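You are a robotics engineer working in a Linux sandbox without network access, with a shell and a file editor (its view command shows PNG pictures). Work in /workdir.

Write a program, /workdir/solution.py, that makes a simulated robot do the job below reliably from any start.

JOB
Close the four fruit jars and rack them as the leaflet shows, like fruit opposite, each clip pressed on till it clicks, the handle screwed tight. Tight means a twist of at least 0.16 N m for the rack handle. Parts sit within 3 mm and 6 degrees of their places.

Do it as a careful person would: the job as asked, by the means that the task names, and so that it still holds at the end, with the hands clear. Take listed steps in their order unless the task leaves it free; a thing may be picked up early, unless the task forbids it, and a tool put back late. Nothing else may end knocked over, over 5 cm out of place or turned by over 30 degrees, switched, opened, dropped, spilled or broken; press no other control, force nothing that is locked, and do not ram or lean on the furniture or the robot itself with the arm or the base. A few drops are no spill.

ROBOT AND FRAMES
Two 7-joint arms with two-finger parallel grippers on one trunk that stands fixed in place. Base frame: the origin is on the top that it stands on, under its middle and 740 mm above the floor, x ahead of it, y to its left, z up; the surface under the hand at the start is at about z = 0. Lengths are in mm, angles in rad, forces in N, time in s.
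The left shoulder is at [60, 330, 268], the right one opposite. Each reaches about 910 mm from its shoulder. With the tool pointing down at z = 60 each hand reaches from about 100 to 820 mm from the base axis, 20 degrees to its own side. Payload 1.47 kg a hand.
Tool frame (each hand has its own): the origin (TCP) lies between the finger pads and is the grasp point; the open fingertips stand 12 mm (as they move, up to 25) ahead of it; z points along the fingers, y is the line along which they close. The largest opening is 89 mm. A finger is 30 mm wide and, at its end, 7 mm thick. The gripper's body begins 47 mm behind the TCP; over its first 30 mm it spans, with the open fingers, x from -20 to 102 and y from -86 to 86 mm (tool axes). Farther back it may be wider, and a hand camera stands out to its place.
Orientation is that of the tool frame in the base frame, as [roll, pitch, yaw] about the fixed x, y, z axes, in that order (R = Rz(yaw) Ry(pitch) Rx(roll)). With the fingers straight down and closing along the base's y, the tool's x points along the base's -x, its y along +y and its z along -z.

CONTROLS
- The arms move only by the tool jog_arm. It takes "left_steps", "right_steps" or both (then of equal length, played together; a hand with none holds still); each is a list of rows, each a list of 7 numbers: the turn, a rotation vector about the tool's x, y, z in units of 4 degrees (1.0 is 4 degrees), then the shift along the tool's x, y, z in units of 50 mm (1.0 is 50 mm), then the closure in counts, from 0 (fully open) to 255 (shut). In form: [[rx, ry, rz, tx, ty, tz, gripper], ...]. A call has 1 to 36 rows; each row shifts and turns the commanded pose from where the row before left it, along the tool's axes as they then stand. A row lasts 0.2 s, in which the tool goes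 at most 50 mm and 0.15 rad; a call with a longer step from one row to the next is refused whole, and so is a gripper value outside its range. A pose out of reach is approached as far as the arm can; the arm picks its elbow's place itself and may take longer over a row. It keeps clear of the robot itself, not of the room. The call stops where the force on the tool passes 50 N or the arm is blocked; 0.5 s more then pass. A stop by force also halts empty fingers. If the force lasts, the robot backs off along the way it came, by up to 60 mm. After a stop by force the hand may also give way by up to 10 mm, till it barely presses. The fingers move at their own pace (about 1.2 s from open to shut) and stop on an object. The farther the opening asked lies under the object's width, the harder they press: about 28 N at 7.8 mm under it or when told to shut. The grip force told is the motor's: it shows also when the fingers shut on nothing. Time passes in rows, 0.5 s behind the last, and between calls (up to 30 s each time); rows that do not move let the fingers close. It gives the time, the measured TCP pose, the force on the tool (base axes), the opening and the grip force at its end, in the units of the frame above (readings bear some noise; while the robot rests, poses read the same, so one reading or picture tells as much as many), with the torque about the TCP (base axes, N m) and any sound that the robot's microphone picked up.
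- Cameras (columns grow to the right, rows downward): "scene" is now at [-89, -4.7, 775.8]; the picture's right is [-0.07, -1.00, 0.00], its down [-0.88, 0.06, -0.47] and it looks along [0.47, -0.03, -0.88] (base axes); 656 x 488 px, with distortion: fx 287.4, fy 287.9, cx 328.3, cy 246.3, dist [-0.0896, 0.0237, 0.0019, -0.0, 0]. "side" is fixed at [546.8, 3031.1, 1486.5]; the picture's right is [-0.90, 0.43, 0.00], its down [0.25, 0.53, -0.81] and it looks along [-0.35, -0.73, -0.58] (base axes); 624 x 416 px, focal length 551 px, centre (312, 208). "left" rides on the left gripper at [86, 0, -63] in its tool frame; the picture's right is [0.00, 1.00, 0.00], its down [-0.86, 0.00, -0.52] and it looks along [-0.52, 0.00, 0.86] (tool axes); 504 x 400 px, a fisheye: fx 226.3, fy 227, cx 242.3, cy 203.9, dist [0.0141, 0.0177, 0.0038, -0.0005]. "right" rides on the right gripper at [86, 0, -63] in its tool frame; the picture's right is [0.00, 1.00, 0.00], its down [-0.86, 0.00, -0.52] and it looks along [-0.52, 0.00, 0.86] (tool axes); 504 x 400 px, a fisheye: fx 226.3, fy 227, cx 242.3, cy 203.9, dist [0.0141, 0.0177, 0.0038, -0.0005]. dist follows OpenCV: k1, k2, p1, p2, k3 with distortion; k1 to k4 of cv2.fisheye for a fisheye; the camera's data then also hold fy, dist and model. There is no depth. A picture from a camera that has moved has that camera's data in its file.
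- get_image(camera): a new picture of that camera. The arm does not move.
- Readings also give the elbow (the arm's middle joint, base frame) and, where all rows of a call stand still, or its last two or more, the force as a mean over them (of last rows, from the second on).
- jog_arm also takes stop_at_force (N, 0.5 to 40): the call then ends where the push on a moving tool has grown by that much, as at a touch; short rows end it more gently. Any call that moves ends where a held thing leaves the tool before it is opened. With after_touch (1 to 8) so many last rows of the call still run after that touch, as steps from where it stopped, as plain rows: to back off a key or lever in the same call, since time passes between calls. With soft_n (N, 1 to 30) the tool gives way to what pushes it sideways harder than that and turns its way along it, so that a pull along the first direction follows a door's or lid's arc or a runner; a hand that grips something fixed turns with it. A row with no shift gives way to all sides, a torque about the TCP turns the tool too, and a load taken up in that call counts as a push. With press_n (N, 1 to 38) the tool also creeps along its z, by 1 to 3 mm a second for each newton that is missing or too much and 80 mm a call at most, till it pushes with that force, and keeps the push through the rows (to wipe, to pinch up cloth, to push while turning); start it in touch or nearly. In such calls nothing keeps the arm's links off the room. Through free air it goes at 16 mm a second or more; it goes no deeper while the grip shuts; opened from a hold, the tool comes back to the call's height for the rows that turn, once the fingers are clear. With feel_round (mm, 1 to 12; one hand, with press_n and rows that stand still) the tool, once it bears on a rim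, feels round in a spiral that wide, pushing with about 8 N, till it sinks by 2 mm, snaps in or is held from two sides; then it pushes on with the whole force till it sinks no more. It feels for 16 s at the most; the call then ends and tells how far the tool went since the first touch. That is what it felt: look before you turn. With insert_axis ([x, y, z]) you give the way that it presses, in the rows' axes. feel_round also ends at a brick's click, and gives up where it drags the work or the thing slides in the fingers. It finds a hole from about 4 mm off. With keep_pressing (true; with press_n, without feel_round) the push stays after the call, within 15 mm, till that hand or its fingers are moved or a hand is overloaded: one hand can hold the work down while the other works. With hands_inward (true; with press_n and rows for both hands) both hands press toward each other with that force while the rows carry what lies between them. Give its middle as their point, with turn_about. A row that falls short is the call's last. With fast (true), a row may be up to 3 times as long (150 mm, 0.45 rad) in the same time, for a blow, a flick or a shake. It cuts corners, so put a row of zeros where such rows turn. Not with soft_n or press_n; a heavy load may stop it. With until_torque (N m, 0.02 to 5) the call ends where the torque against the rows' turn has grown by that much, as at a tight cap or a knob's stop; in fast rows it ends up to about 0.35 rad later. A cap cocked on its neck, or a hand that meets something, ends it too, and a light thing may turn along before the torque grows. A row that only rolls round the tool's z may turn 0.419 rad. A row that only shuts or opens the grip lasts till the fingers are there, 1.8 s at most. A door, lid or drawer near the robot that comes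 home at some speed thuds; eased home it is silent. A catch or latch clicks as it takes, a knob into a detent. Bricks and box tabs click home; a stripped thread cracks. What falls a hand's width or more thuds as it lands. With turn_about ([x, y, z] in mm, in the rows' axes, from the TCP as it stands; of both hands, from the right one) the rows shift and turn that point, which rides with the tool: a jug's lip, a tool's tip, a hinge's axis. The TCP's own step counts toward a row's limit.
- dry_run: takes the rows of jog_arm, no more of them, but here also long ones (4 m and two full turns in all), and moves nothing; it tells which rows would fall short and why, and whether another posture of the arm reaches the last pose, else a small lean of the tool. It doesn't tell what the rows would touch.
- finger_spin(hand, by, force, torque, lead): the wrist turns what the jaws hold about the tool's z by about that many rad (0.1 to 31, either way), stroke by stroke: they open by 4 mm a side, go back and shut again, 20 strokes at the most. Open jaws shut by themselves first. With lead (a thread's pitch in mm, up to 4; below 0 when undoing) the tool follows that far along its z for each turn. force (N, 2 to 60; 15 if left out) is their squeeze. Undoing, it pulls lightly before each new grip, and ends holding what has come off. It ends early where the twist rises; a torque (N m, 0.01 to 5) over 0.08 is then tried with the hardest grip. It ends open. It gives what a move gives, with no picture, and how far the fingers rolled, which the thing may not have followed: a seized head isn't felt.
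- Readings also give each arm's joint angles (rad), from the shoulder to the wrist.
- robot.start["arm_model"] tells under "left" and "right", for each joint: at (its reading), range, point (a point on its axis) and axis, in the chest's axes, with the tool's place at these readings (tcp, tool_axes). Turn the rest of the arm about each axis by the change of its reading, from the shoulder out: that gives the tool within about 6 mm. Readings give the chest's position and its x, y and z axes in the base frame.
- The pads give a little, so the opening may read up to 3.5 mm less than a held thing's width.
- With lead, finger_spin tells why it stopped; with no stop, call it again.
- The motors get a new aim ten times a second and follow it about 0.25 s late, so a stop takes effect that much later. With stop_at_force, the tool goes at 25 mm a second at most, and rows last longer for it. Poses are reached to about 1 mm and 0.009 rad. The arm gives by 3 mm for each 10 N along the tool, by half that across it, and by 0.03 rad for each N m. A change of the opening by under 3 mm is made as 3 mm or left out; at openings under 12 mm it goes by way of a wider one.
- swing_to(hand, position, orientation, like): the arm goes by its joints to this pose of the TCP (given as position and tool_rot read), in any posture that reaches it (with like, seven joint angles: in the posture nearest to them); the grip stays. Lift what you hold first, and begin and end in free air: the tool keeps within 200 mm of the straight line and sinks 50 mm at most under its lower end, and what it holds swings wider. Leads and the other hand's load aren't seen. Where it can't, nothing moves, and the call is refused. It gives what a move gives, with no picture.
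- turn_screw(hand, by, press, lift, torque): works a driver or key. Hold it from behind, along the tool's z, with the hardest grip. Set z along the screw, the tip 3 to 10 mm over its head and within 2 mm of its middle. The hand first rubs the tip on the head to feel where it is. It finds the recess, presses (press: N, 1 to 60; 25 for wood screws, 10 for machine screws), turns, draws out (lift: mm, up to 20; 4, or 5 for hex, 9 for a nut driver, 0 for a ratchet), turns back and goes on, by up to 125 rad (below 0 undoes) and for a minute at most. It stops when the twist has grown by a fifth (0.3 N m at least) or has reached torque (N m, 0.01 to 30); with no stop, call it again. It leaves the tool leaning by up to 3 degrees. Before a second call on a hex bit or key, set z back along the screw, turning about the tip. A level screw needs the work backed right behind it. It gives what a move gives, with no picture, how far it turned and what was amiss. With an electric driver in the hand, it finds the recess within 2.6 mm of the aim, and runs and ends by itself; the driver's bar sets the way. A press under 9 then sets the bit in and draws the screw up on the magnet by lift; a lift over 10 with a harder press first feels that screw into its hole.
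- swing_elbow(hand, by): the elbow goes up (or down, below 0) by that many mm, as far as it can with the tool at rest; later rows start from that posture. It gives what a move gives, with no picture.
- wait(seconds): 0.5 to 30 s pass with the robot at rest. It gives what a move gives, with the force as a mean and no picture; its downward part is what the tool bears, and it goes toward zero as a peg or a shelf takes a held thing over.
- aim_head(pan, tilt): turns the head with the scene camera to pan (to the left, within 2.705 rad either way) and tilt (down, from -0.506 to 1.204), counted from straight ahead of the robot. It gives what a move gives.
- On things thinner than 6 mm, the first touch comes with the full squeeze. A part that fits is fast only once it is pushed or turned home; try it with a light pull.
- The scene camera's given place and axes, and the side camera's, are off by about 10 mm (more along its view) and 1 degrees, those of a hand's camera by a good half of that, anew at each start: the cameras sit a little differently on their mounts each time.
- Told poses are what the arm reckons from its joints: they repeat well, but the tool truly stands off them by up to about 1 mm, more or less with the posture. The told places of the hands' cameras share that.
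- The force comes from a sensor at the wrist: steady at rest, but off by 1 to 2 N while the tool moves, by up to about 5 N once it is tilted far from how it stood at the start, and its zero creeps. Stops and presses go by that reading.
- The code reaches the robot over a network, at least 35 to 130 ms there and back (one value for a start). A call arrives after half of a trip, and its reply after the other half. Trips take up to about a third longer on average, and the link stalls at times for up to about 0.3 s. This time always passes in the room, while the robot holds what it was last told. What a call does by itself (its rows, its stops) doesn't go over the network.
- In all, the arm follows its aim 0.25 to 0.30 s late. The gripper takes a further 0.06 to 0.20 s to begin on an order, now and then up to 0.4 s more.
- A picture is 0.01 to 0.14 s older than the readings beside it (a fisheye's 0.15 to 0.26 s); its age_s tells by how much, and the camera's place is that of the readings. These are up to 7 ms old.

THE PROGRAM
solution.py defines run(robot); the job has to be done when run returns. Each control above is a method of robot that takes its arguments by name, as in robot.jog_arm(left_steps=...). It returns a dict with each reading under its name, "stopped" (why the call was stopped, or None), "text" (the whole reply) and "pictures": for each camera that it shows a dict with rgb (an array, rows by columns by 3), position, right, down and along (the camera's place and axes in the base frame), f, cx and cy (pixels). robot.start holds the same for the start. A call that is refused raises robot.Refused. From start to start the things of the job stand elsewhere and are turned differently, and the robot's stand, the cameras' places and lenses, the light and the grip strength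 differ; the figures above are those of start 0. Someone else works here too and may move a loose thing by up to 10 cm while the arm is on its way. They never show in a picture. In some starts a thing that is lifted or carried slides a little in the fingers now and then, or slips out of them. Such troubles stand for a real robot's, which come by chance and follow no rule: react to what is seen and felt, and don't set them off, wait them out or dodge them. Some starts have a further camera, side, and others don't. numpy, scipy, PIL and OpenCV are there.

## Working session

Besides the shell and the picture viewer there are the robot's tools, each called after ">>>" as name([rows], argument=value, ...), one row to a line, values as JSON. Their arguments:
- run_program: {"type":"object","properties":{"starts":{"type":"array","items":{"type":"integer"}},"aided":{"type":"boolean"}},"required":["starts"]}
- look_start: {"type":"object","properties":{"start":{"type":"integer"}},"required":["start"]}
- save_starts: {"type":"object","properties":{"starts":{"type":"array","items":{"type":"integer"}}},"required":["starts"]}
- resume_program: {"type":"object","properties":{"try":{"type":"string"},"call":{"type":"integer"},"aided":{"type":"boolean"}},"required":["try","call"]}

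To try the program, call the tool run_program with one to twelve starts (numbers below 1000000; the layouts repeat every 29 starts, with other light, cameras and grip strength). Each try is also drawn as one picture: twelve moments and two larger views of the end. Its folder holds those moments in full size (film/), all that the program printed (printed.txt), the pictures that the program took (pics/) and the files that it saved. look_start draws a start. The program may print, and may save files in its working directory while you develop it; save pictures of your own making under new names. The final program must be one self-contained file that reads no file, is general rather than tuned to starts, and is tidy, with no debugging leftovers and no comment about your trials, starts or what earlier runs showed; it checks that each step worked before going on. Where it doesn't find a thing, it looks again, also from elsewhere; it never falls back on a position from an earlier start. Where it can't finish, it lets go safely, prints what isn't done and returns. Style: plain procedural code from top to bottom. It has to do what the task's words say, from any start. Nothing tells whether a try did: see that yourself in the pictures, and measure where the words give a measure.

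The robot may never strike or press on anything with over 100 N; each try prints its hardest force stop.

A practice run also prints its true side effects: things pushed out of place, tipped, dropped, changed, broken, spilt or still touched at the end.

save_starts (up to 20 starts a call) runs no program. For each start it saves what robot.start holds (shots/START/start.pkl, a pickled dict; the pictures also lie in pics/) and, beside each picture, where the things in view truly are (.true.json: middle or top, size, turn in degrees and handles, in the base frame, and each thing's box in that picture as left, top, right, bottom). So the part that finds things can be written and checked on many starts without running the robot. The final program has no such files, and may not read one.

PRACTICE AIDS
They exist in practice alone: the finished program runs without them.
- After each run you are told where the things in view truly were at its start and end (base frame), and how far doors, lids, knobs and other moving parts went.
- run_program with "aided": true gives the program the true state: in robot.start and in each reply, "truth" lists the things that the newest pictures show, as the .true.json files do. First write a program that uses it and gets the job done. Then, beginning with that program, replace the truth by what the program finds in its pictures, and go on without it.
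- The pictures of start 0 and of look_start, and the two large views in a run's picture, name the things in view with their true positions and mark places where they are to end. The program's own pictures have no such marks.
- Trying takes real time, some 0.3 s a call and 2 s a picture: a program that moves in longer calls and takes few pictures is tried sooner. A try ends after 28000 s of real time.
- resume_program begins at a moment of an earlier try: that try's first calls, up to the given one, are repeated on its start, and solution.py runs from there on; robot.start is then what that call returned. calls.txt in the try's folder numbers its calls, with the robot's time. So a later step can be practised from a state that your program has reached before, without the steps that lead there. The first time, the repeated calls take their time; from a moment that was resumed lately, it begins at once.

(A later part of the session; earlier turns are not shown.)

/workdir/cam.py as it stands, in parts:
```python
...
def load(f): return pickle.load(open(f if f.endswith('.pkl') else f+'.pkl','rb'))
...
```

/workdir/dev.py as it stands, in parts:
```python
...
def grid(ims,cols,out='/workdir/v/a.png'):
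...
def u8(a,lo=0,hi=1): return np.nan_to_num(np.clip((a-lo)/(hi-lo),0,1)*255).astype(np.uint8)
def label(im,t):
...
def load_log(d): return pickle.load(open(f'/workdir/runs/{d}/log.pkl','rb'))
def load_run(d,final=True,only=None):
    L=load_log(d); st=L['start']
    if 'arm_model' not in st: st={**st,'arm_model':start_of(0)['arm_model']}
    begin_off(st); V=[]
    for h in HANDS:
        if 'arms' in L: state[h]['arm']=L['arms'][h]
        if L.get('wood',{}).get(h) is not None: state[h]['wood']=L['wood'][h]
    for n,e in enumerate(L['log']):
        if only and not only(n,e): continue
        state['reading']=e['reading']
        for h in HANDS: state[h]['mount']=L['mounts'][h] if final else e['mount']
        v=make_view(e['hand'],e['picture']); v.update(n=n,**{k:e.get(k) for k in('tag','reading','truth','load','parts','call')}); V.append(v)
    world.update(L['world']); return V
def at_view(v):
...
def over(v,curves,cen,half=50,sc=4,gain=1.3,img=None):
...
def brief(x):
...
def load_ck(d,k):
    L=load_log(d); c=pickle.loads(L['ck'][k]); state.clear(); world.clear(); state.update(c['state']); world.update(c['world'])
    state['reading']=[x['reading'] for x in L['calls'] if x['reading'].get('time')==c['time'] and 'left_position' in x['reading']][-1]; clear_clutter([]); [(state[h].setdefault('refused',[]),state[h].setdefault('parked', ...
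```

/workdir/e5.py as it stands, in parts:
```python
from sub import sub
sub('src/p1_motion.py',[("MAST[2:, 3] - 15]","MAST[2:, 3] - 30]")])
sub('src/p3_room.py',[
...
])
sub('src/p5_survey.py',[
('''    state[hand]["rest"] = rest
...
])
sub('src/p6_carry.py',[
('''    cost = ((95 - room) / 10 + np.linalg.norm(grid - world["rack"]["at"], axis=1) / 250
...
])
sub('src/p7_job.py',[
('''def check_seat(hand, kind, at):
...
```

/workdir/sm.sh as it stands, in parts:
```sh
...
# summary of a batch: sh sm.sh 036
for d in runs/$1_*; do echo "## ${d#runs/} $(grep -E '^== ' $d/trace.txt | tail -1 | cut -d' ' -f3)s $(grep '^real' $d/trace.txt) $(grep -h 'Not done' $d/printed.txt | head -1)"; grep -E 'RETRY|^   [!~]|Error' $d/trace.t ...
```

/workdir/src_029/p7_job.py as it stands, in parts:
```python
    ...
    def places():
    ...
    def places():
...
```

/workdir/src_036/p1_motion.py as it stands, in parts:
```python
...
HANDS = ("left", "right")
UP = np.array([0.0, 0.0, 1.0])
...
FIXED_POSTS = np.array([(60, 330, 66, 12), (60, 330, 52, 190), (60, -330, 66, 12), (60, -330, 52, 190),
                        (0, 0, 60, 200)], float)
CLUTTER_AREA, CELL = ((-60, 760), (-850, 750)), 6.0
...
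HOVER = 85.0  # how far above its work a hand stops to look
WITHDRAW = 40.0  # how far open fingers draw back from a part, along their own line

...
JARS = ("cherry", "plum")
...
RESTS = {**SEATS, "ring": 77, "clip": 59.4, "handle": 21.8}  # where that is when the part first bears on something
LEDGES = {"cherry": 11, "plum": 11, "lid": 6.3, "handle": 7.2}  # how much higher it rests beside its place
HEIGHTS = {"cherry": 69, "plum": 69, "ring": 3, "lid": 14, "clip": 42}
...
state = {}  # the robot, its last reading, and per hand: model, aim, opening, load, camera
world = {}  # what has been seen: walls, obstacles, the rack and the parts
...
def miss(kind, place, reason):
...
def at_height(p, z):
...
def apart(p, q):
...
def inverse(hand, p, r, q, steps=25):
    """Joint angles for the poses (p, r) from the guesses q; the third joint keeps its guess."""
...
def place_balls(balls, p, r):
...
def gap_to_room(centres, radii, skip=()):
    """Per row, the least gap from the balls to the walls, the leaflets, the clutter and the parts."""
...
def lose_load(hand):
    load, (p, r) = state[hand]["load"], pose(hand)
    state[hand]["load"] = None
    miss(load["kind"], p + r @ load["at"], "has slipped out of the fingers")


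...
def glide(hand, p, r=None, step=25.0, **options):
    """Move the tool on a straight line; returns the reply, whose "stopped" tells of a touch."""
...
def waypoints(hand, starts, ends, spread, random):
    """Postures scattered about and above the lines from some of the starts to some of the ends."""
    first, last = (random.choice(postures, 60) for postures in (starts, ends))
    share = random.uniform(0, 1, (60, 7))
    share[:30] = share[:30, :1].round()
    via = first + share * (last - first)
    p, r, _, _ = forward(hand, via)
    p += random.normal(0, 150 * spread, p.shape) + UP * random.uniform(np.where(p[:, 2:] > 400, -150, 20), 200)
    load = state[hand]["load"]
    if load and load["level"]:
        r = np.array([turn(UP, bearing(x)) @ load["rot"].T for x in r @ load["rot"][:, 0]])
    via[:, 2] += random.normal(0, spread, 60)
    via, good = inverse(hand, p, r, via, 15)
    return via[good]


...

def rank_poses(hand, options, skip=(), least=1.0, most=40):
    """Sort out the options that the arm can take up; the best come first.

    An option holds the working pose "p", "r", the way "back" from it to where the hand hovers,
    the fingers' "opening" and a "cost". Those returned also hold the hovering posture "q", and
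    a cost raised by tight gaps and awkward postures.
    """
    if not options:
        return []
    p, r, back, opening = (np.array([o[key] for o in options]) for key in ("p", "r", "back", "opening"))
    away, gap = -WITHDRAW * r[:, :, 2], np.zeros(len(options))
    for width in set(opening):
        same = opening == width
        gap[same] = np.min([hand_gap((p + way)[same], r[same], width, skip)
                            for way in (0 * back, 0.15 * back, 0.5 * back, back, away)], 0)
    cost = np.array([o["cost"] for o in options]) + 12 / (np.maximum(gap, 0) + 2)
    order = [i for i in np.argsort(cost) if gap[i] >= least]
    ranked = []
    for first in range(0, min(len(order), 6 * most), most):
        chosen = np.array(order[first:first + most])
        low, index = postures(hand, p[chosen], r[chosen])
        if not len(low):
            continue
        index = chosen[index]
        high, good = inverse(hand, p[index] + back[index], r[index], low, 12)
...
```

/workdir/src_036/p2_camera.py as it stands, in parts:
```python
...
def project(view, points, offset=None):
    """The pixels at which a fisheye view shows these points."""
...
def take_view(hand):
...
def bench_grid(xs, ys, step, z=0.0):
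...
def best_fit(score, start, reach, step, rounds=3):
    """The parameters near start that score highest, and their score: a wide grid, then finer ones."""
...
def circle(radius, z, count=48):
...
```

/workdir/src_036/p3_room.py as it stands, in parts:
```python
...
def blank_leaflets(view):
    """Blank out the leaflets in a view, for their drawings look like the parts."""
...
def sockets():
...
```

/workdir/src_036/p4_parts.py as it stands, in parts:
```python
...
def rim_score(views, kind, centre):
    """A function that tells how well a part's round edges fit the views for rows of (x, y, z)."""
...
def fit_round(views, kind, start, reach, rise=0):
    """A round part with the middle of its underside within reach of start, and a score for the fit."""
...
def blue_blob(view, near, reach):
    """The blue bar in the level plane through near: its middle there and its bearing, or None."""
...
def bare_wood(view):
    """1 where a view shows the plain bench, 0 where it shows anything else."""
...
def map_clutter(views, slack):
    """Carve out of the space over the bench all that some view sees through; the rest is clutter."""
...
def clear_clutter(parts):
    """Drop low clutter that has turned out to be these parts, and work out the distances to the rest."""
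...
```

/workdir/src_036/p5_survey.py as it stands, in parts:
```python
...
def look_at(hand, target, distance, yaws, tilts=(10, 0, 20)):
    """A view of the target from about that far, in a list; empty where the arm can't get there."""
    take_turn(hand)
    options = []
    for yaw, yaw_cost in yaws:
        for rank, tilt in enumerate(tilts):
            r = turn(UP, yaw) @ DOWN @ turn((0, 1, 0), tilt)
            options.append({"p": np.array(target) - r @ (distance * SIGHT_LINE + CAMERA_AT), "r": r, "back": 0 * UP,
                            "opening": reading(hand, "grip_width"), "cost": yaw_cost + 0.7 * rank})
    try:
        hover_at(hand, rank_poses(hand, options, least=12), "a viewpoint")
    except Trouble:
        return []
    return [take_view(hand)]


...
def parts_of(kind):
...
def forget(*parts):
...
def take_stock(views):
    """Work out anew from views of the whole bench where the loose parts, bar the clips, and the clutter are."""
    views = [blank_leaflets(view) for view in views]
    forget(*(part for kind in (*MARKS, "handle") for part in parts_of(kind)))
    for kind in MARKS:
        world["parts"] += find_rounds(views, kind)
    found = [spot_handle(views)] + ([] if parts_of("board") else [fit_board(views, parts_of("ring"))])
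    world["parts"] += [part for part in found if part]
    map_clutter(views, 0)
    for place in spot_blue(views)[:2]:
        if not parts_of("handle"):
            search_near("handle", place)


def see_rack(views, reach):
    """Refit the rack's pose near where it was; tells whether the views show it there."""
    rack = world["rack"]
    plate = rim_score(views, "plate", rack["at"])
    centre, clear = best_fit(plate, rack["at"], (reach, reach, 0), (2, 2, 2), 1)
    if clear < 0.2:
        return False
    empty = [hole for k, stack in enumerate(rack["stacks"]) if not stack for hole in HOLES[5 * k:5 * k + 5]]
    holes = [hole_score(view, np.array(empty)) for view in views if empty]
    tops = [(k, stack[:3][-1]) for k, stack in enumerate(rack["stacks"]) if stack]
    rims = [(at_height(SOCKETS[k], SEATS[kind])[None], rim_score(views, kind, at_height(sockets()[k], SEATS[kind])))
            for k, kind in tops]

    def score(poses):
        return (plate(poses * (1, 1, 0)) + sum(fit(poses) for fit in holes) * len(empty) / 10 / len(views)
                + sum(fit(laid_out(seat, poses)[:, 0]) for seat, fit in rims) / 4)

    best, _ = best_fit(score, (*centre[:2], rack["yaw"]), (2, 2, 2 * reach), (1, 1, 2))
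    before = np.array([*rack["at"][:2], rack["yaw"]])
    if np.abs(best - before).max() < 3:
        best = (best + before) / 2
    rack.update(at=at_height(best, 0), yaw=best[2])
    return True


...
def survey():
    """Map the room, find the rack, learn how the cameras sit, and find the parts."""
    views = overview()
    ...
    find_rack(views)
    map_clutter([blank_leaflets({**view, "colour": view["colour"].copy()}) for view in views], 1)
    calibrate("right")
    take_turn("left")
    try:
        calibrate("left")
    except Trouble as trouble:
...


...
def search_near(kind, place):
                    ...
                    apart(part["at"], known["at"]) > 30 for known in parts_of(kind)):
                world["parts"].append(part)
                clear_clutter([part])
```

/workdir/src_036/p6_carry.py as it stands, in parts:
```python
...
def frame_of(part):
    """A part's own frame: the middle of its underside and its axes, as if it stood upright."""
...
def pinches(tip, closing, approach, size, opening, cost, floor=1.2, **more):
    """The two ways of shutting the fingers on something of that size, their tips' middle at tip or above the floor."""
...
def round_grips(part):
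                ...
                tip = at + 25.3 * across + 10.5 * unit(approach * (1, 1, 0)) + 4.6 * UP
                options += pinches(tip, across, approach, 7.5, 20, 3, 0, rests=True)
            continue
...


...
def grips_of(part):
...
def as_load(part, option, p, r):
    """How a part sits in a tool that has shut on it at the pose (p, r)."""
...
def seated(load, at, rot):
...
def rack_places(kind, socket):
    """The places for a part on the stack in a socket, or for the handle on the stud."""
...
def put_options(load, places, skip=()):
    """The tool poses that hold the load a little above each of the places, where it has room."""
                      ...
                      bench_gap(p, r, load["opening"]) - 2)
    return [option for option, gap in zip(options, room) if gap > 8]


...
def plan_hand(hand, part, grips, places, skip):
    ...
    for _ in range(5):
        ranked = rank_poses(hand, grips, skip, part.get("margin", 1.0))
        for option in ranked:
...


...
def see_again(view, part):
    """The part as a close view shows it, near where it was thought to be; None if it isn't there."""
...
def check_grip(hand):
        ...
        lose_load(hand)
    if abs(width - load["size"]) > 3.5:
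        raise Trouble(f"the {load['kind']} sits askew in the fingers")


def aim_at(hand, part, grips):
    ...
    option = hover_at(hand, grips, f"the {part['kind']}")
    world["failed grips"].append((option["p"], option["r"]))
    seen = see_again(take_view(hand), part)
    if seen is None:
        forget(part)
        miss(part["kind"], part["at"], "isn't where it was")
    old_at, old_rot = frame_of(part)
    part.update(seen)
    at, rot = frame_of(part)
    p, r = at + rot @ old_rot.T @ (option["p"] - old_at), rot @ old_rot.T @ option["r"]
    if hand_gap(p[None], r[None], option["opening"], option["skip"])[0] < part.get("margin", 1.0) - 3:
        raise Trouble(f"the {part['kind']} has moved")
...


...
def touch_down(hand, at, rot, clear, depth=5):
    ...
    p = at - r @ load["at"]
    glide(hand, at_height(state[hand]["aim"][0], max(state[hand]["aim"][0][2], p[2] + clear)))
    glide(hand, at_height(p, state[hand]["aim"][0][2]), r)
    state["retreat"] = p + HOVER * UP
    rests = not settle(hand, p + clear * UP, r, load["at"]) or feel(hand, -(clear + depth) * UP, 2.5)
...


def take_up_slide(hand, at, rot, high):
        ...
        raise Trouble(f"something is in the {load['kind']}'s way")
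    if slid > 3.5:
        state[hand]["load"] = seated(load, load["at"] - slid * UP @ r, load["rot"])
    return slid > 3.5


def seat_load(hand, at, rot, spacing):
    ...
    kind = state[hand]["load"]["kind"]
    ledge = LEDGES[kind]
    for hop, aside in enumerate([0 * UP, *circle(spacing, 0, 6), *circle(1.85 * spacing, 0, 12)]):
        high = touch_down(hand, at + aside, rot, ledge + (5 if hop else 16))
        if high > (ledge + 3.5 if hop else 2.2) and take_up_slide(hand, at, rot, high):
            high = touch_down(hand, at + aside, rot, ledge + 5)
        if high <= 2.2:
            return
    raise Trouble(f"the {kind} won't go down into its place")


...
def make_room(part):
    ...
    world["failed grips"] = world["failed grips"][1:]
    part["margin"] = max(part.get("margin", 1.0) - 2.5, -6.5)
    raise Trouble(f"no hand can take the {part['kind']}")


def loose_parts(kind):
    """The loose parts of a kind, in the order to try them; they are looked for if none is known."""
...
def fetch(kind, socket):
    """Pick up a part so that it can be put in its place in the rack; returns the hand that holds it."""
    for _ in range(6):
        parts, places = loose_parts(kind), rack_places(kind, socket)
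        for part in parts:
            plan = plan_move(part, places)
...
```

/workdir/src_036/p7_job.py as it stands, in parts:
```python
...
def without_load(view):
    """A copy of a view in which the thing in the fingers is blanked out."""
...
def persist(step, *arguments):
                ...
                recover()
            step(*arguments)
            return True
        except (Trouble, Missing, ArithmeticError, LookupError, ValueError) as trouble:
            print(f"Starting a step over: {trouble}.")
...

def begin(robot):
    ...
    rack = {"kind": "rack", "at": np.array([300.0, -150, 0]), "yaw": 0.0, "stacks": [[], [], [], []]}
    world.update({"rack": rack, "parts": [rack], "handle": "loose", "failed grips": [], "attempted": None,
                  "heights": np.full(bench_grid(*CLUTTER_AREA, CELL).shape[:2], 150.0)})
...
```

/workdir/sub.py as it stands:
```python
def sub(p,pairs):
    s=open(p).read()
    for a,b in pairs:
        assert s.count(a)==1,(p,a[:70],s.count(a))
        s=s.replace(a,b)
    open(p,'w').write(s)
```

```bash
cd /workdir; ls runs | tr '\n' ' '; echo; cat t46.py; python3 t46.py $(ls runs | grep -E '^03[1-6]_') 2>&1 | cut -c1-170 | head -50
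```

```text
002_start1 004_start0 005_start0 006_start0 007_start0 008_start0 009_start0 010_start0 011_start0 012_start0 013_start0 014_start0 015_start0 016_start0 017_start0 018_start0 019_start0 020_start0 021_start0 022_start0 023_start0 024_start12 024_start14 024_start4 024_start5 025_start0 026_start0 027_start0 028_start0 029_start0 029_start14 029_start5 030_start5 031_start0 031_start1 031_start2 031_start3 031_start4 031_start6 032_start1 032_start10 032_start13 032_start15 032_start17 032_start2 032_start28 032_start3 032_start4 032_start6 032_start7 032_start9 033_start2 034_start2 035_start3 036_start30 036_start31 036_start32 036_start33 036_start34 036_start36 036_start37 036_start39 036_start42 036_start44 036_start46 036_start57 
exec(open('dev.py').read())
# every loss of a load: timing and place
for d in sys.argv[1:]:
    L=load_log(d); C=L['calls']; n=0
    for i,c in enumerate(C):
        if c['load'] and not C[i-1]['load']: n+=1; i0=i
        if C[i-1]['load'] and not c['load'] and ('recover' in c['tag'] and 'let_go' not in c['tag'] or 'search_near' in c['tag']):
            h=C[i-1]['hand']; k=C[i-1]['load']['kind']
            print(d,'lift',n,k,'t0',C[i0-1]['reading'].get('time'),' '.join(f"{x['tag'].split('/')[-1]}@{x['reading'].get('time')}:w{x['reading'].get(h+'_grip_width')}z{x['reading'].get(h+'_position',[0,0,0])[2]:.0f}" for x in C[i0:i+1][-6:]),'rack',round(apart(C[i]['reading'][h+'_position'],L['world']['rack']['at'])))
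    print(d,'lifts',n)
031_start0 lifts 24
031_start1 lifts 23
031_start2 lift 1 cherry t0 152.5 take_view@None:wNonez0 glide@154.8:w56.7z141 grip@158.6:w88.8z154 rack 285
031_start2 lifts 3
031_start3 lift 5 plum t0 278.8 take_view@None:wNonez0 glide@282.0:w0.0z142 rack 199
031_start3 lift 14 plum t0 545.6 take_view@None:wNonez0 glide@548.7:w0.0z141 rack 199
031_start3 lifts 50
031_start4 lifts 7
031_start6 lift 17 clip t0 758.8 take_view@None:wNonez0 glide@762.2:w0.0z99 rack 207
031_start6 lifts 19
032_start1 lifts 0
032_start10 lifts 16
032_start13 lifts 11
032_start15 lifts 22
032_start17 lifts 42
032_start2 lifts 12
032_start28 lifts 6
032_start3 lifts 18
032_start4 lifts 2
032_start6 lifts 24
032_start7 lifts 11
032_start9 lifts 22
Traceback (most recent call last):
  File "/workdir/t46.py", line 4, in <module>
    L=load_log(d); C=L['calls']; n=0
  File "<string>", line 24, in load_log
FileNotFoundError: [Errno 2] No such file or directory: '/workdir/runs/033_start2/log.pkl'
```

```bash
cd /workdir; grep -h -E 'RETRY.*(slipped|rest on)' runs/03[126]_*/trace.txt /dev/null | wc -l; grep -E 'RETRY.*(slipped)' runs/03[126]_*/trace.txt | sed 's/runs\///; s/\/trace.txt//; s/RETRY the//; s/has slipped out of the fingers//' | tr '\n' ';'; echo; python3 t46.py $(ls runs | grep -E '^036_') 2>&1 | sed 's/take_view@None:wNonez0//' | cut -c1-200 | head -50
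```

```text
15
031_start2:157  cherry ;031_start3:281  plum ;031_start3:547  plum ;031_start6:761  clip ;036_start30:343  ring ;036_start31:399  ring ;036_start32:184  cherry ;036_start32:551  ring ;036_start32:1055  clip ;036_start32:1139  clip ;036_start32:1355  clip ;036_start33:406  cherry ;036_start33:596  ring ;
036_start30 lift 5 ring t0 314.2 travel@336.9:w4.7z110 travel@338.1:w4.7z110 travel@339.1:w4.7z110 travel@340.3:w4.7z110 travel@341.3:w4.7z110 grip@344.6:w88.7z101 rack 215
036_start30 lifts 5
036_start31 lift 5 ring t0 392.3 glide@394.5:w10.3z127 travel@396.6:w10.3z162 travel@398.0:w10.3z187  grip@400.6:w88.8z186 rack 80
036_start31 lifts 8
036_start32 lifts 22
036_start33 lift 6 ring t0 584.4 travel@588.9:w10.3z155 travel@590.4:w10.3z187  glide@591.6:w10.3z186 glide@592.4:w10.3z186 glide@597.7:w0.0z187 rack 58
036_start33 lifts 8
036_start34 lift 22 clip t0 1213.9 travel@1222.0:w64.4z192 travel@1223.5:w64.4z231 travel@1225.9:w64.4z272 travel@1227.6:w64.4z175 travel@1229.0:w57.6z107 grip@1232.0:w88.7z107 rack 211
036_start34 lifts 26
036_start36 lifts 55
036_start37 lifts 2
036_start39 lifts 24
036_start42 lifts 23
036_start44 lifts 22
036_start46 lifts 22
036_start57 lifts 24
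```

```bash
cd /workdir; grep -h '^real' runs/036_*/trace.txt | tr '\n' ';'; echo; grep -A9 "== ck6 " runs/036_start39/trace.txt | cut -c1-170; cat t47.py
```

```text
real 335 cpu 29;real 520 cpu 39;real 2273 cpu 322;real 618 cpu 45;real 1573 cpu 58;real 1404 cpu 216;real 362 cpu 54;real 1425 cpu 59;real 1317 cpu 50;real 2290 cpu 193;real 1260 cpu 44;real 1487 cpu 54;
== ck6 540.4 add_top ('ring', 1)
540 v58 plan_pick (ring True (right {size: 10.4 opening: 22 cost: 1.98} tilt 0)) [0.4s]
545 v59 see_again ({ring [306.1 -480.9 12.7] s0.64} -> {ring [307.8 -481.7 15.5] s0.77}) [0.1s]
557 v59 pick ({ring size: 10.4 opening: 22 [0.0 23.2 24.5]} 10.5) [0.2s]
560 v60 see_rack (True {rack [389.8 -290.1 0.0] yaw: 0.13}) [0.1s]
568 v60 touch_down ([345.5 -247.3 77.0] high 0.78) [0.0s]
572 v61 lies_on_jar (ring True [1.0 0.1 0.0]) [0.0s]
== ck7 571.6 add_top ('ring', 2)
572 v61 plan_pick (ring True (right {size: 10.4 opening: 22 cost: 1.57} tilt 0)) [0.4s]
578 v62 see_again ({ring [306.1 -570.7 12.9] s0.64} -> {ring [307.9 -571.0 16.0] s0.69}) [0.1s]
exec(open('dev.py').read())
d,t0,t1,name=sys.argv[1],float(sys.argv[2]),float(sys.argv[3]),NAMES[sys.argv[4]]
L=load_log(d); t=0
for c in L['calls']:
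    r=c['reading']; t=r.get('time',t)
    if t0<=t<=t1:
        h=c['hand']; p=r.get(h+'_position'); 
        if p: P=np.array(p)
        T=[x for x in c['truth'] or [] if x['name']==name]
        x=min(T,key=lambda x:np.linalg.norm(np.array(x['centre'])-P)) if T else {}
        print(t,'/'.join(c['tag'].split('/')[-2:]),p and brief(p),r.get(h+'_grip_width'),r.get(h+'_finger_force'),r.get(h+'_force'),x.get('centre'),x.get('tilt'),(r.get('stopped') or '')[:60],r.get('heard') or '')
```

```bash
cd /workdir; cat > p_a.py <<'EOF'
from sub import sub
sub('src/p1_motion.py',[
('LEDGES = {"cherry": 11, "plum": 11, "lid": 6.3, "handle": 7.2}  # how much higher it rests beside its place',
 'LEDGES = {"cherry": 14, "plum": 14, "lid": 6, "handle": 7.2}  # how much higher it rests beside its place'),
('''    via, good = inverse(hand, p, r, via, 15)
    return via[good]''','''    via, good = inverse(hand, p, r, via, 15)
    return via[good & (via[:, 1] > -1.1)]'''),
])
sub('src/p6_carry.py',[
('options += pinches(tip, across, approach, 7.5, 20, 3, 0, rests=True)','options += pinches(tip, across, approach, 6.5, 20, 3, 0, rests=True, final=False)'),
('''    if abs(width - load["size"]) > 3.5:
        raise''','''    if abs(width - load["size"]) > 3.5:
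        load["size"] = width
        raise'''),
('''    glide(hand, at_height(state[hand]["aim"][0], max(state[hand]["aim"][0][2], p[2] + clear)))
    glide(hand, at_height(p, state[hand]["aim"][0][2]), r)
''','''    if state[hand]["aim"][0][2] < p[2] + clear:
        glide(hand, at_height(state[hand]["aim"][0], p[2] + clear))
    glide(hand, at_height(p, min(state[hand]["aim"][0][2], p[2] + max(clear, CLEAR_HEIGHT - at[2]))), r)
'''),
('''    if slid > 3.5:
        state[hand]["load"] = seated(load, load["at"] - slid * UP @ r, load["rot"])
    return slid > 3.5''','''    if slid > 1.5:
        state[hand]["load"] = seated(load, load["at"] - slid * UP @ r, load["rot"])
    return slid > 1.5'''),
('''    ledge = LEDGES[kind]
    for hop, aside''','''    ledge, seated_below = LEDGES[kind], 8.0 if kind in JARS else 2.2
    for hop, aside'''),
('''        if high > (ledge + 3.5 if hop else 2.2) and''','''        if high > (ledge + 1.5 if hop else seated_below) and'''),
('        if high <= 2.2:\n','        if high <= seated_below:\n'),
])
sub('src/p1_motion.py',[('WITHDRAW = 40.0','CLEAR_HEIGHT = 104.0  # a load this high up clears all that stands in the rack\nWITHDRAW = 40.0')])
sub('src/p5_survey.py',[
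('''    centre, clear = best_fit(plate, rack["at"], (reach, reach, 0), (2, 2, 2), 1)
    if clear < 0.2:
        return False
''',''),
('''    best, _ = best_fit(score, (*centre[:2], rack["yaw"]), (2, 2, 2 * reach), (1, 1, 2))
    before = np.array([*rack["at"][:2], rack["yaw"]])
''','''    before = np.array([*rack["at"][:2], rack["yaw"]])
    best, _ = best_fit(score, before, (reach, reach, 2 * reach), (2, 2, 3))
    if plate(best[None] * (1, 1, 0))[0] < 0.2:
        return False
'''),
])
EOF
python3 p_a.py; cat > t52.py <<'EOF'
exec(open('dev.py').read())
# see_rack on all bring_to_rack views: error to truth, plate score
E=[]
for d in sys.argv[1:]:
    V=load_run(d,only=lambda n,e:e['tag'].endswith('bring_to_rack/take_view') and e['load'])
    for v in V:
        at_view(v); T=[t for t in v['truth'] or [] if t['name']=='preserving rack']
        if not T: continue
        c=np.array(T[0]['centre']); world['rack']['at']=at_height(c+(4,-3,0),0); t=time.process_time(); w=without_load(v)
        ok=see_rack([w],10); r=world['rack']; e=apart(r['at'],c); ps=rim_score([w],'plate',r['at'])(r['at'][None])[0]
        E.append((e,ps,ok,time.process_time()-t))
        if not ok or e>2.5 or ps<.3: print(d,v['n'],v['load']['kind'],ok,f'{e:.1f} plate {ps:.2f}',[len(s) for s in r['stacks']])
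E=np.array(E); print(len(E),np.percentile(E[:,0],[50,90,99]).round(2),np.percentile(E[:,1],[1,10,50]).round(2),E[:,3].mean())
EOF
python3 t52.py $(ls runs | grep -E '^036_') 2>&1 | tail -30
```

```text
036_start31 41 plum True 3.2 plate 0.73 [1, 0, 0, 0]
036_start31 44 cherry True 0.7 plate 0.27 [1, 1, 0, 0]
036_start31 56 ring True 4.1 plate 0.57 [1, 1, 1, 1]
036_start33 57 cherry True 3.5 plate 0.32 [1, 1, 0, 0]
036_start34 41 cherry True 3.6 plate 0.26 [1, 1, 0, 0]
036_start34 44 plum True 3.4 plate 0.74 [1, 1, 1, 0]
036_start34 47 ring True 3.3 plate 0.44 [1, 1, 1, 1]
036_start34 53 ring True 3.1 plate 0.53 [2, 2, 1, 1]
036_start34 59 lid True 3.7 plate 0.27 [2, 2, 2, 2]
036_start34 78 clip True 3.2 plate 0.34 [4, 3, 3, 3]
036_start39 39 plum True 3.2 plate 0.66 [1, 0, 0, 0]
036_start39 50 cherry True 3.9 plate 0.81 [1, 1, 0, 0]
036_start39 53 plum True 3.5 plate 0.64 [1, 1, 1, 0]
036_start39 65 ring True 3.5 plate 0.43 [2, 2, 2, 1]
036_start39 68 lid True 3.8 plate 0.33 [2, 2, 2, 2]
036_start39 71 lid True 3.6 plate 0.43 [3, 2, 2, 2]
036_start39 77 lid True 3.8 plate 0.67 [3, 3, 3, 2]
036_start39 88 clip True 3.4 plate 0.27 [4, 4, 3, 3]
036_start44 41 ring True 3.3 plate 0.43 [1, 1, 1, 1]
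036_start44 53 lid True 3.3 plate 0.36 [2, 2, 2, 2]
036_start44 59 lid True 3.2 plate 0.44 [3, 3, 2, 2]
036_start46 53 lid True 0.9 plate 0.27 [2, 2, 2, 2]
036_start46 65 clip True 2.6 plate 0.61 [3, 3, 3, 3]
036_start46 71 clip True 2.8 plate 0.64 [4, 4, 3, 3]
036_start57 35 cherry True 3.2 plate 0.36 [1, 1, 0, 0]
036_start57 47 ring True 3.1 plate 0.30 [2, 1, 1, 1]
036_start57 56 lid True 3.7 plate 0.25 [2, 2, 2, 2]
036_start57 57 lid True 2.0 plate 0.27 [2, 2, 2, 2]
144 [1.16 3.31 3.89] [0.26 0.34 0.56] 0.18653980073611098
```

```bash
cd /workdir; cat > t53.py <<'EOF'
exec(open('dev.py').read())
for d in sys.argv[1:]:
    try: L=load_log(d)
    except Exception: continue
    if len(L['ck'])<2: continue
    w=pickle.loads(L['ck'][1])['world']; g=bench_grid(*CLUTTER_AREA,CELL); dist=np.linalg.norm(g-w['rack']['at'],axis=-1); H=w['heights']
    print(d[4:],[int(dist[H>h].min()) if (H>h).any() else None for h in (40,80,130,200)],end='; ')
EOF
python3 t53.py $(ls runs | grep -E '^03[26]_'); echo; grep -v '^   ' runs/036_start36/trace.txt | sed -n '1,12p' | cut -c1-260
```

```text
start1 [2, 2, 2, None]; start10 [435, 435, 466, None]; start13 [463, 469, 494, 499]; start15 [466, 475, 475, None]; start17 [228, 228, 465, 495]; start2 [345, 453, 483, None]; start28 [434, 435, 447, 470]; start3 [166, 461, 488, None]; start4 [472, 497, 509, None]; start6 [446, 447, 470, 482]; start7 [469, 482, 506, 514]; start9 [462, 485, 504, None]; start30 [440, 446, 471, 476]; start31 [106, 106, 477, None]; start32 [443, 451, 491, 506]; start33 [170, 483, 502, None]; start34 [424, 436, 453, 483]; start36 [77, 343, 482, 504]; start37 [449, 455, 456, 482]; start39 [435, 435, 477, None]; start42 [311, 468, 493, 498]; start44 [461, 479, 491, None]; start46 [450, 456, 483, 487]; start57 [435, 441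, 465, 470]; 
== ck0 0.0 survey ()
66 v15 calibrate (right 5 [-5.894 -4.144 2.572 -0.012 0.005 -0.003] {rack [184.6 -46.4 0.0] yaw: 9.62}) [1.1s]
98 v20 calibrate (left 5 [8.766 1.336 -10.279 -0.006 0.007 0.004] {rack [185.1 -46.6 0.0] yaw: 9.87}) [1.1s]
98 v20 fit_board {board [301.4 -272.1 0.0] yaw: -0.12} [0.1s]
98 v20 take_stock [{rack [185.1 -46.6 0.0] yaw: 9.87} {cherry [348.2 12.9 0.0] s0.7} {cherry [182.2 233.2 0.0] s0.45} {plum [213.5 354.6 0.0] s0.72} {plum [309.5 248.2 0.0] s0.71} {lid [404.4 208.5 0.0] s0.82} {lid [515.6 201.7 0.0] s0.77} {lid [311.4 136.3 0.
138 v27 note_clips [{clip [556.7 -363.5 0.0] yaw: 88.61 False s0.6} {clip [297.9 -427.2 0.0] yaw: 29.09 False s0.54} {clip [470.8 -348.5 0.0] yaw: 62.33 False s0.53} {clip [418.5 -451.5 0.0] yaw: 235.49 False s0.52}] [4.5s]
== ck1 137.6 add_jar ('cherry', 0)
138 v27 plan_pick (cherry True (right {size: 56.8 opening: 76 cost: 1.17} tilt 0)) [0.5s]
147 v28 see_again ({cherry [182.2 233.2 0.0] s0.45} -> {cherry [185.3 232.8 0.0] s0.51}) [0.0s]
158 v28 pick ({cherry size: 56.8 opening: 76 [-0.4 0.0 56.5]} 56.7) [0.2s]
162 v29 see_rack (True {rack [184.6 -46.6 0.0] yaw: 9.31}) [0.0s]
172 v29 touch_down ([220.9 4.0 8.0] high 0.1) [0.0s]
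```

```bash
cd /workdir; cat > p_a.py <<'EOF'
from sub import sub
sub('src/p5_survey.py',[
('''    map_clutter([blank_leaflets({**view, "colour": view["colour"].copy()}) for view in views], 1)
''','''    map_clutter([blank_leaflets({**view, "colour": view["colour"].copy()}) for view in views], 1)
    among_parts = np.linalg.norm(bench_grid(*CLUTTER_AREA, CELL) - world["rack"]["at"], axis=-1) < 280
    world["heights"][among_parts] = np.minimum(world["heights"][among_parts], HEIGHTS["cherry"] + 10)
    clear_clutter([])
''')])
EOF
python3 p_a.py; grep -v '^   ' runs/036_start36/trace.txt | sed -n '13,24p' | cut -c1-200; cat > t54.py <<'EOF'
exec(open('dev.py').read())
load_ck('036_start36',2)
print(brief(world['rack']),brief(sockets()))
g=bench_grid(*CLUTTER_AREA,CELL); H=world['heights']; m=(H>0)&(np.linalg.norm(g-world['rack']['at'],axis=-1)<200); print(g[m].min(0),g[m].max(0),H[m].max(),m.sum())
part=parts_of('plum')[0]; places=rack_places('plum',1)
for o in sorted(grips_of(part),key=lambda o:o['cost'])[:1]:
    load=as_load(part,o,o['p'],o['r']); po=put_options(load,places,[part]); print(len(po))
    at,rot,_=places[0]; r=rot@load['rot'].T; p=at-r@load['at']+8*UP
    print(gap_to_room(*place_balls(load['balls'],p[None],r[None]),[world['rack'],part]))
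    for h in HANDS: print(h,len(rank_poses(h,po,[part])))
EOF
python3 t54.py
```

```text
== ck2 175.6 add_jar ('plum', 1)
176 v30 plan_pick (plum True None) [1.1s]
176 v30 plan_pick (plum False (right {size: 56.8 opening: 76 cost: 2.49} tilt 0)) [0.7s]
183 v31 see_again ({plum [213.5 354.6 0.0] s0.72} -> {plum [216.0 354.3 0.0] s0.42}) [0.0s]
194 v31 pick ({plum size: 56.8 opening: 76 [0.1 -0.4 56.4]} 57.1) [0.1s]
208 v31 touch_down ([180.0 180.0 0.0] high 0.1) [0.0s]
212 v31 plan_pick (plum True None) [2.6s]
212 v31 plan_pick (plum False (right {size: 56.8 opening: 76 cost: 3.01} tilt 0)) [0.7s]
216 v32 see_again ({plum [180.7 179.2 0.0] yaw: 0.0 np.True_} -> {plum [180.8 178.9 0.0] s0.38}) [0.0s]
228 v32 pick ({plum size: 56.8 opening: 76 [-1.1 0.5 56.3]} 57.1) [0.1s]
239 v32 touch_down ([180.0 180.0 0.0] high -0.1) [0.0s]
242 v32 plan_pick (plum True None) [2.5s]
{rack [184.6 -46.6 0.00] yaw=9.3 stacks=[[cherry] [] [] []]} [[220.9 4.0 8.0] [134.0 -10.3 8.0] [148.3 -97.1 8.0] [235.1 -82.9 8.0]]
[   6. -136.    0.] [378. -10.   0.] 72.0 78
0
[7.50459099]
left 0
right 0
```

```bash
cd /workdir; cat >> t54.py <<'EOF'
lab,n=ndimage.label(H>0)
for k in range(1,n+1):
    m=lab==k
    if np.linalg.norm(g[m].mean(0)-world['rack']['at'])<300: print(g[m].min(0)[:2],g[m].max(0)[:2],H[m].max(),m.sum())
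print(FIXED_POSTS[4], np.linalg.norm(sockets()[1][:2]))
EOF
python3 t54.py | tail -6
```

```text
[  42. -136.] [ 66. -94.] 30.0 24
[  66. -106.] [ 90. -82.] 48.0 17
[ 66. -64.] [108. -34.] 72.0 18
[ 96. -76.] [ 96. -76.] 36.0 1
[360. -28.] [396.  20.] 36.0 28
[  0.   0.  60. 200.] 134.43719047712995
```

```bash
cd /workdir; cat > t55.py <<'EOF'
exec(open('dev.py').read())
V=load_run('036_start36',only=lambda n,e:2<=n<10)
P=np.array([(54,-115,0),(78,-94,0),(87,-49,0)],float)
ims=[]
for v in V:
    u=project(v,P[1])
    if 20<u[0]<480 and 20<u[1]<380: ims.append(over(v,[P,circle(60,0)],P[1],60,2)); ims.append(over(v,[P],P[1],60,2,1,img=u8(np.nan_to_num(bare_wood(v),nan=.5))))
grid(ims[:8],4)
EOF
python3 t55.py
```

```text
(no output)
```

View /workdir/v/a.png

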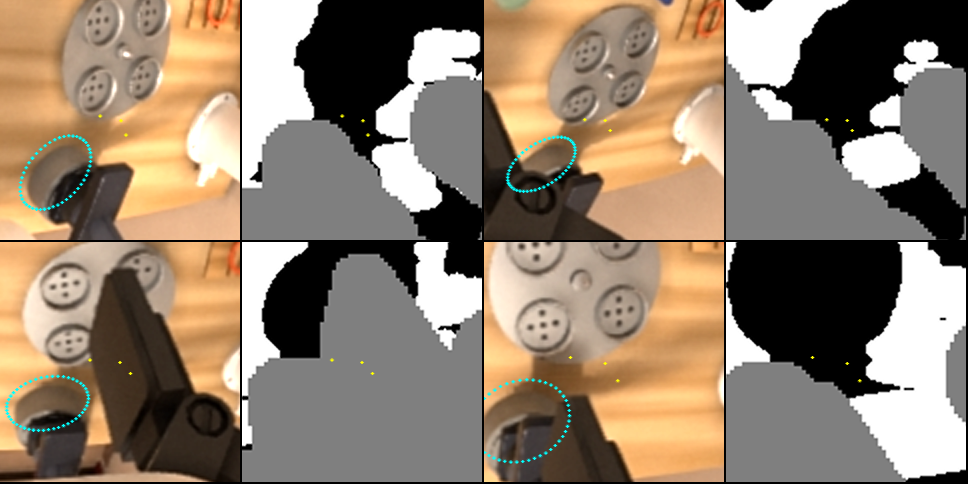

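```bash
cd /workdir; cat > p_a.py <<'EOF'
from sub import sub
sub('src/p5_survey.py',[
('''    map_clutter(views, 0)
''','''    map_clutter(views, 0)
    clear_clutter([world["rack"]])
'''),
('rank_poses(hand, options, least=12)','rank_poses(hand, options, extra=11)')])
sub('src/p1_motion.py',[
('def rank_poses(hand, options, skip=(), least=1.0, most=40):','def rank_poses(hand, options, skip=(), extra=0, most=40):'),
('if gap[i] >= least]','if gap[i] >= world["margin"] + extra]')])
sub('src/p6_carry.py',[
('ranked = rank_poses(hand, grips, skip, part.get("margin", 1.0))','ranked = rank_poses(hand, grips, skip)'),
('< part.get("margin", 1.0) - 3:','< world["margin"] - 3:'),
('''    part["margin"] = max(part.get("margin", 1.0) - 2.5, -6.5)
''','''    world["margin"] = max(world["margin"] - 2.5, -6.5)
'''),
('if gap > 8]','if gap > 7 + world["margin"]]'),
('''    for _ in range(6):
        parts, places = loose_parts(kind), rack_places(kind, socket)
''','''    for moves in range(6):
        parts, places = loose_parts(kind), rack_places(kind, socket)
        if moves >= 3:
            world["margin"] = max(world["margin"] - 2.5, -6.5)
'''),
])
sub('src/p7_job.py',[
('''            step(*arguments)
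''','''            step(*arguments)
            world["margin"] = 1.0
'''),
('"attempted": None,','"attempted": None, "margin": 1.0,')])
sub('dev.py',[("world.setdefault('attempted',None);","world.setdefault('attempted',None); world.setdefault('margin',1.0);"),("world.update(L['world']); return V","world.update(L['world']); world.setdefault('margin',1.0); return V")])
sub('log.py',[("world.setdefault('attempted',None);","world.setdefault('attempted',None); world.setdefault('margin',1.0);")])
EOF
python3 p_a.py; grep -v '^   ' runs/036_start37/trace.txt | sed -n '5p;13,44p' | cut -c1-160
```

```text
115 v20 fit_board {board [275.8 -302.5 0.0] yaw: 5.89} [0.1s]
172 v29 plan_pick (cherry True (right {size: 56.8 opening: 76 cost: 1.51} tilt 0)) [0.7s]
177 v30 see_again ({cherry [109.8 67.5 0.0] s0.69} -> {cherry [111.4 67.3 0.0] s0.46}) [0.0s]
189 v30 pick ({cherry size: 56.8 opening: 76 [-0.4 0.0 56.5]} 57.1) [0.3s]
193 v31 see_rack (True {rack [299.1 -44.9 0.0] yaw: 9.64}) [0.0s]
204 v31 touch_down ([335.1 5.8 8.0] high 0.0) [0.0s]
== ck2 207.4 add_jar ('plum', 1)
207 v32 plan_pick (plum True (right {size: 56.8 opening: 76 cost: 1.33} tilt 0)) [0.4s]
213 v33 see_again ({plum [344.1 303.0 0.0] s0.75} -> {plum [344.7 302.9 0.0] s0.76}) [0.0s]
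226 v33 pick ({plum size: 56.8 opening: 76 [-0.2 0.1 56.5]} 57.1) [0.1s]
231 v34 see_rack (True {rack [299.4 -45.1 0.0] yaw: 8.95}) [0.1s]
239 v34 touch_down ([249.1 -8.4 8.0] high 10.9) [0.0s]
245 v34 touch_down ([247.8 -15.3 8.0] high 13.3) [0.0s]
251 v34 touch_down ([250.7 -8.4 8.0] high 10.8) [0.0s]
257 v34 touch_down ([249.9 -7.1 8.0] high 11.9) [0.0s]
262 v34 touch_down ([248.3 -7.1 8.0] high 12.6) [0.0s]
268 v34 touch_down ([247.5 -8.4 8.0] high 10.6) [0.0s]
275 v34 touch_down ([248.3 -9.8 8.0] high -0.0) [0.0s]
== ck3 279.0 add_jar ('cherry', 2)
279 v35 plan_pick (cherry True (left {size: 56.8 opening: 76 cost: 4.4} tilt 30)) [1.2s]
299 v36 see_again ({cherry [63.3 217.1 0.0] s0.33} -> None) [0.0s]
299 pick TROUBLE the cherry isn't where it was
299 RETRY the cherry isn't where it was
317 v39 search_near ([63.3 217.1 0.0] [{cherry [62.6 217.0 0.0] s0.65}]) [1.7s]
317 v39 plan_pick (cherry True (left {size: 56.8 opening: 76 cost: 9.68} tilt 30)) [3.1s]
328 v40 see_again ({cherry [62.6 217.0 0.0] s0.65} -> None) [0.0s]
328 pick TROUBLE the cherry isn't where it was
328 RETRY the cherry isn't where it was
345 v43 search_near ([62.6 217.0 0.0] [{cherry [62.7 217.4 0.0] s0.66}]) [1.7s]
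345 v43 plan_pick (cherry True (left {size: 56.8 opening: 76 cost: 10.19} tilt 42)) [2.9s]
352 v44 see_again ({cherry [62.7 217.4 0.0] s0.66} -> {cherry [62.9 218.6 0.0] s0.42}) [0.0s]
352 pick TROUBLE the arm would fall short
352 RETRY the arm would fall short
```

```bash
cd /workdir; cat > t55.py <<'EOF'
exec(open('dev.py').read())
V=load_run('036_start37',only=lambda n,e:n in(35,39,43,29))
ims=[]
for v in V:
    at=np.array([62.7,217.2,0]) if v['n']!=29 else np.array([111,67.3,0.])
    f=fit_round([v],'cherry',at,12); print(v['n'],brief(f),brief(v['pose'][0]),brief(v['pose'][1][:,2]),brief(v['place']))
    im=v['rgb'][:,:,::-1].copy(); im[np.isnan(v['colour'][...,0])]//=3
    ims.append(over({**v,'rgb':im[:,:,::-1]},[at+circle(29,57),at+circle(19.5,65)],at+55*UP,70,2))
grid(ims,4)
L=load_log('036_start37')
for c in L['calls']:
    if c['text'] or c['name']=='dry_run' and 0: print(c['text'][:400])
EOF
python3 t55.py; grep -v '^   ' runs/036_start37/trace.txt | sed -n '45,60p' | cut -c1-140
```

```text
29 {cherry [111.4 67.2 0.00] score=0.45} [110.7 67.2 141.3] [-0.00 0.00 -1.00] [196.9 66.7 204.0]
35 {cherry [59.8 222.6 0.00] score=0.09} [73.9 176.6 130.1] [-0.13 0.49 -0.86] [101.0 74.1 141.1]
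39 {cherry [61.9 218.8 0.00] score=0.09} [73.4 176.3 129.9] [-0.13 0.49 -0.86] [100.5 73.8 140.9]
43 {cherry [62.8 218.6 0.00] score=0.42} [102.8 177.3 119.5] [-0.48 0.47 -0.74] [87.7 192.5 223.9]
352 v44 plan_pick (cherry True (left {size: 56.8 opening: 76 cost: 13.74} tilt 42)) [2.6s]
361 v45 see_again ({cherry [62.9 218.6 0.0] s0.42} -> {cherry [64.5 216.7 0.0] s0.32}) [0.0s]
361 pick TROUBLE the arm would fall short
361 RETRY the arm would fall short
361 v45 plan_pick (cherry True None) [0.7s]
361 v45 plan_pick (cherry False None) [0.7s]
361 v45 plan_pick (cherry False None) [0.7s]
361 v45 plan_pick (cherry False None) [0.7s]
361 v45 plan_pick (cherry False None) [0.6s]
361 make_room TROUBLE no hand can take the cherry
361 RETRY no hand can take the cherry
361 v45 plan_pick (cherry True (left {size: 56.8 opening: 76 cost: 13.22} tilt 42)) [2.8s]
369 v46 see_again ({cherry [64.5 216.7 0.0] s0.32} -> {cherry [64.1 216.6 0.0] s0.33}) [0.0s]
369 pick TROUBLE the arm would fall short
369 RETRY the arm would fall short
369 v46 plan_pick (cherry True None) [0.8s]
```

View /workdir/v/a.png

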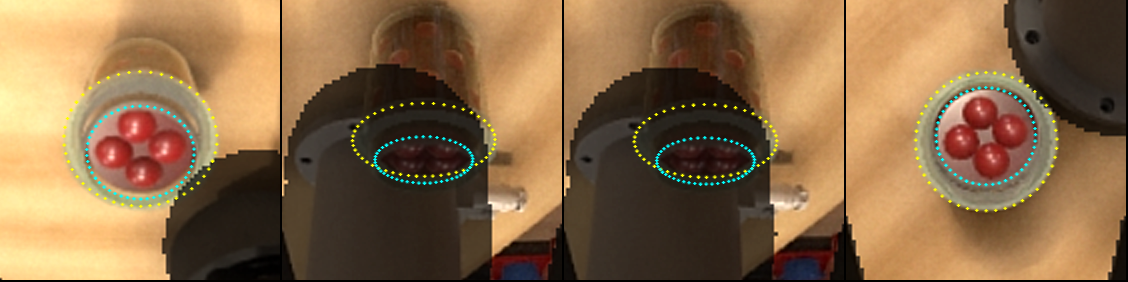

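```bash
cd /workdir; cat > p_a.py <<'EOF'
from sub import sub
sub('src/p6_carry.py',[
('''    world["failed grips"].append((option["p"], option["r"]))
    seen = see_again(take_view(hand), part)
    if seen is None:
        forget(part)
        miss(part["kind"], part["at"], "isn't where it was")
    old_at, old_rot = frame_of(part)
    part.update(seen)
''','''    seen, just_found = see_again(take_view(hand), part), part.pop("just found", False)
    if seen is None and not just_found:
        forget(part)
        miss(part["kind"], part["at"], "isn't where it was")
    world["failed grips"].append((option["p"], option["r"]))
    old_at, old_rot = frame_of(part)
    part.update(seen or {})
''')])
sub('src/p5_survey.py',[
('''                world["parts"].append(part)
                clear_clutter([part])''','''                world["parts"].append({**part, "just found": apart(part["at"], place) < 10})
                clear_clutter([part])''')])
EOF
python3 p_a.py; grep -E 'search_near|take_stock|RETRY' runs/036_start44/trace.txt | sed 's/take_stock.*\(.\{90\}\)$/take_stock \1/' | cut -c1-150 | head -8; cat > t55.py <<'EOF'
exec(open('dev.py').read())
L=load_log('036_start44'); print([(n,e['tag'].split('/')[-4]) for n,e in enumerate(L['log']) if n>70][:22])
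V=load_run('036_start44',only=lambda n,e:n<14 or 84<n<104)
print(brief(world['bench']))
P=np.array([640,-370,20.]); ims=[]
for v in V:
    u=project(v,P)
    if 5<u[0]<500 and 5<u[1]<395 and np.linalg.norm(v['place']-P)<600:
        w=blank_leaflets(v); im=v['rgb'].copy(); im[np.isnan(w['colour'][...,0])]//=2
        ims.append(label(over({**v,'rgb':im},[P],P,60,2),f"{v['n']} {blue_blob(w,P,70) is not None}"))
grid(ims[:10],5)
EOF
python3 t55.py
```

```text
112 v18 take_stock 14.0] s0.64} {ring [216.1 -386.6 13.8] s0.64} {board [266.7 -422.3 0.0] yaw: 7.31}] [5.1s]
1201 v89 search_near ([-27.0 680.0 100.0] []) [0.8s]
1219 v92 search_near ([27.0 593.0 134.6] []) [0.7s]
1219 v92 take_stock [{rack [341.0 -202.0 0.0] yaw: 4.11} {board [266.7 -422.3 0.0] yaw: 7.31}] [4.8s]
1324 v109 search_near ([-33.0 683.0 100.0] []) [0.8s]
1341 v112 search_near ([24.0 599.0 134.6] []) [0.7s]
1341 v112 take_stock [{rack [340.8 -201.8 0.0] yaw: 3.95} {board [266.7 -422.3 0.0] yaw: 7.31}] [6.0s]
1341 RETRY no handle is to be seen
[(71, 'fetch'), (72, 'fetch'), (73, 'traced'), (74, 'fetch'), (75, 'fetch'), (76, 'fetch'), (77, 'traced'), (78, 'search_for'), (79, 'search_for'), (80, 'search_for'), (81, 'search_for'), (82, 'search_for'), (83, 'search_for'), (84, 'search_for'), (85, 'search_for'), (86, 'search_near'), (87, 'search_near'), (88, 'search_near'), (89, 'search_near'), (90, 'search_near'), (91, 'search_near'), (92, 'search_for')]
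{side=[0.00 -1.00 0.00] edge=637.0 ahead=[1.00 0.00 0.00] foot=495.0 leaflets=[[-325.0 541.0]]}
```

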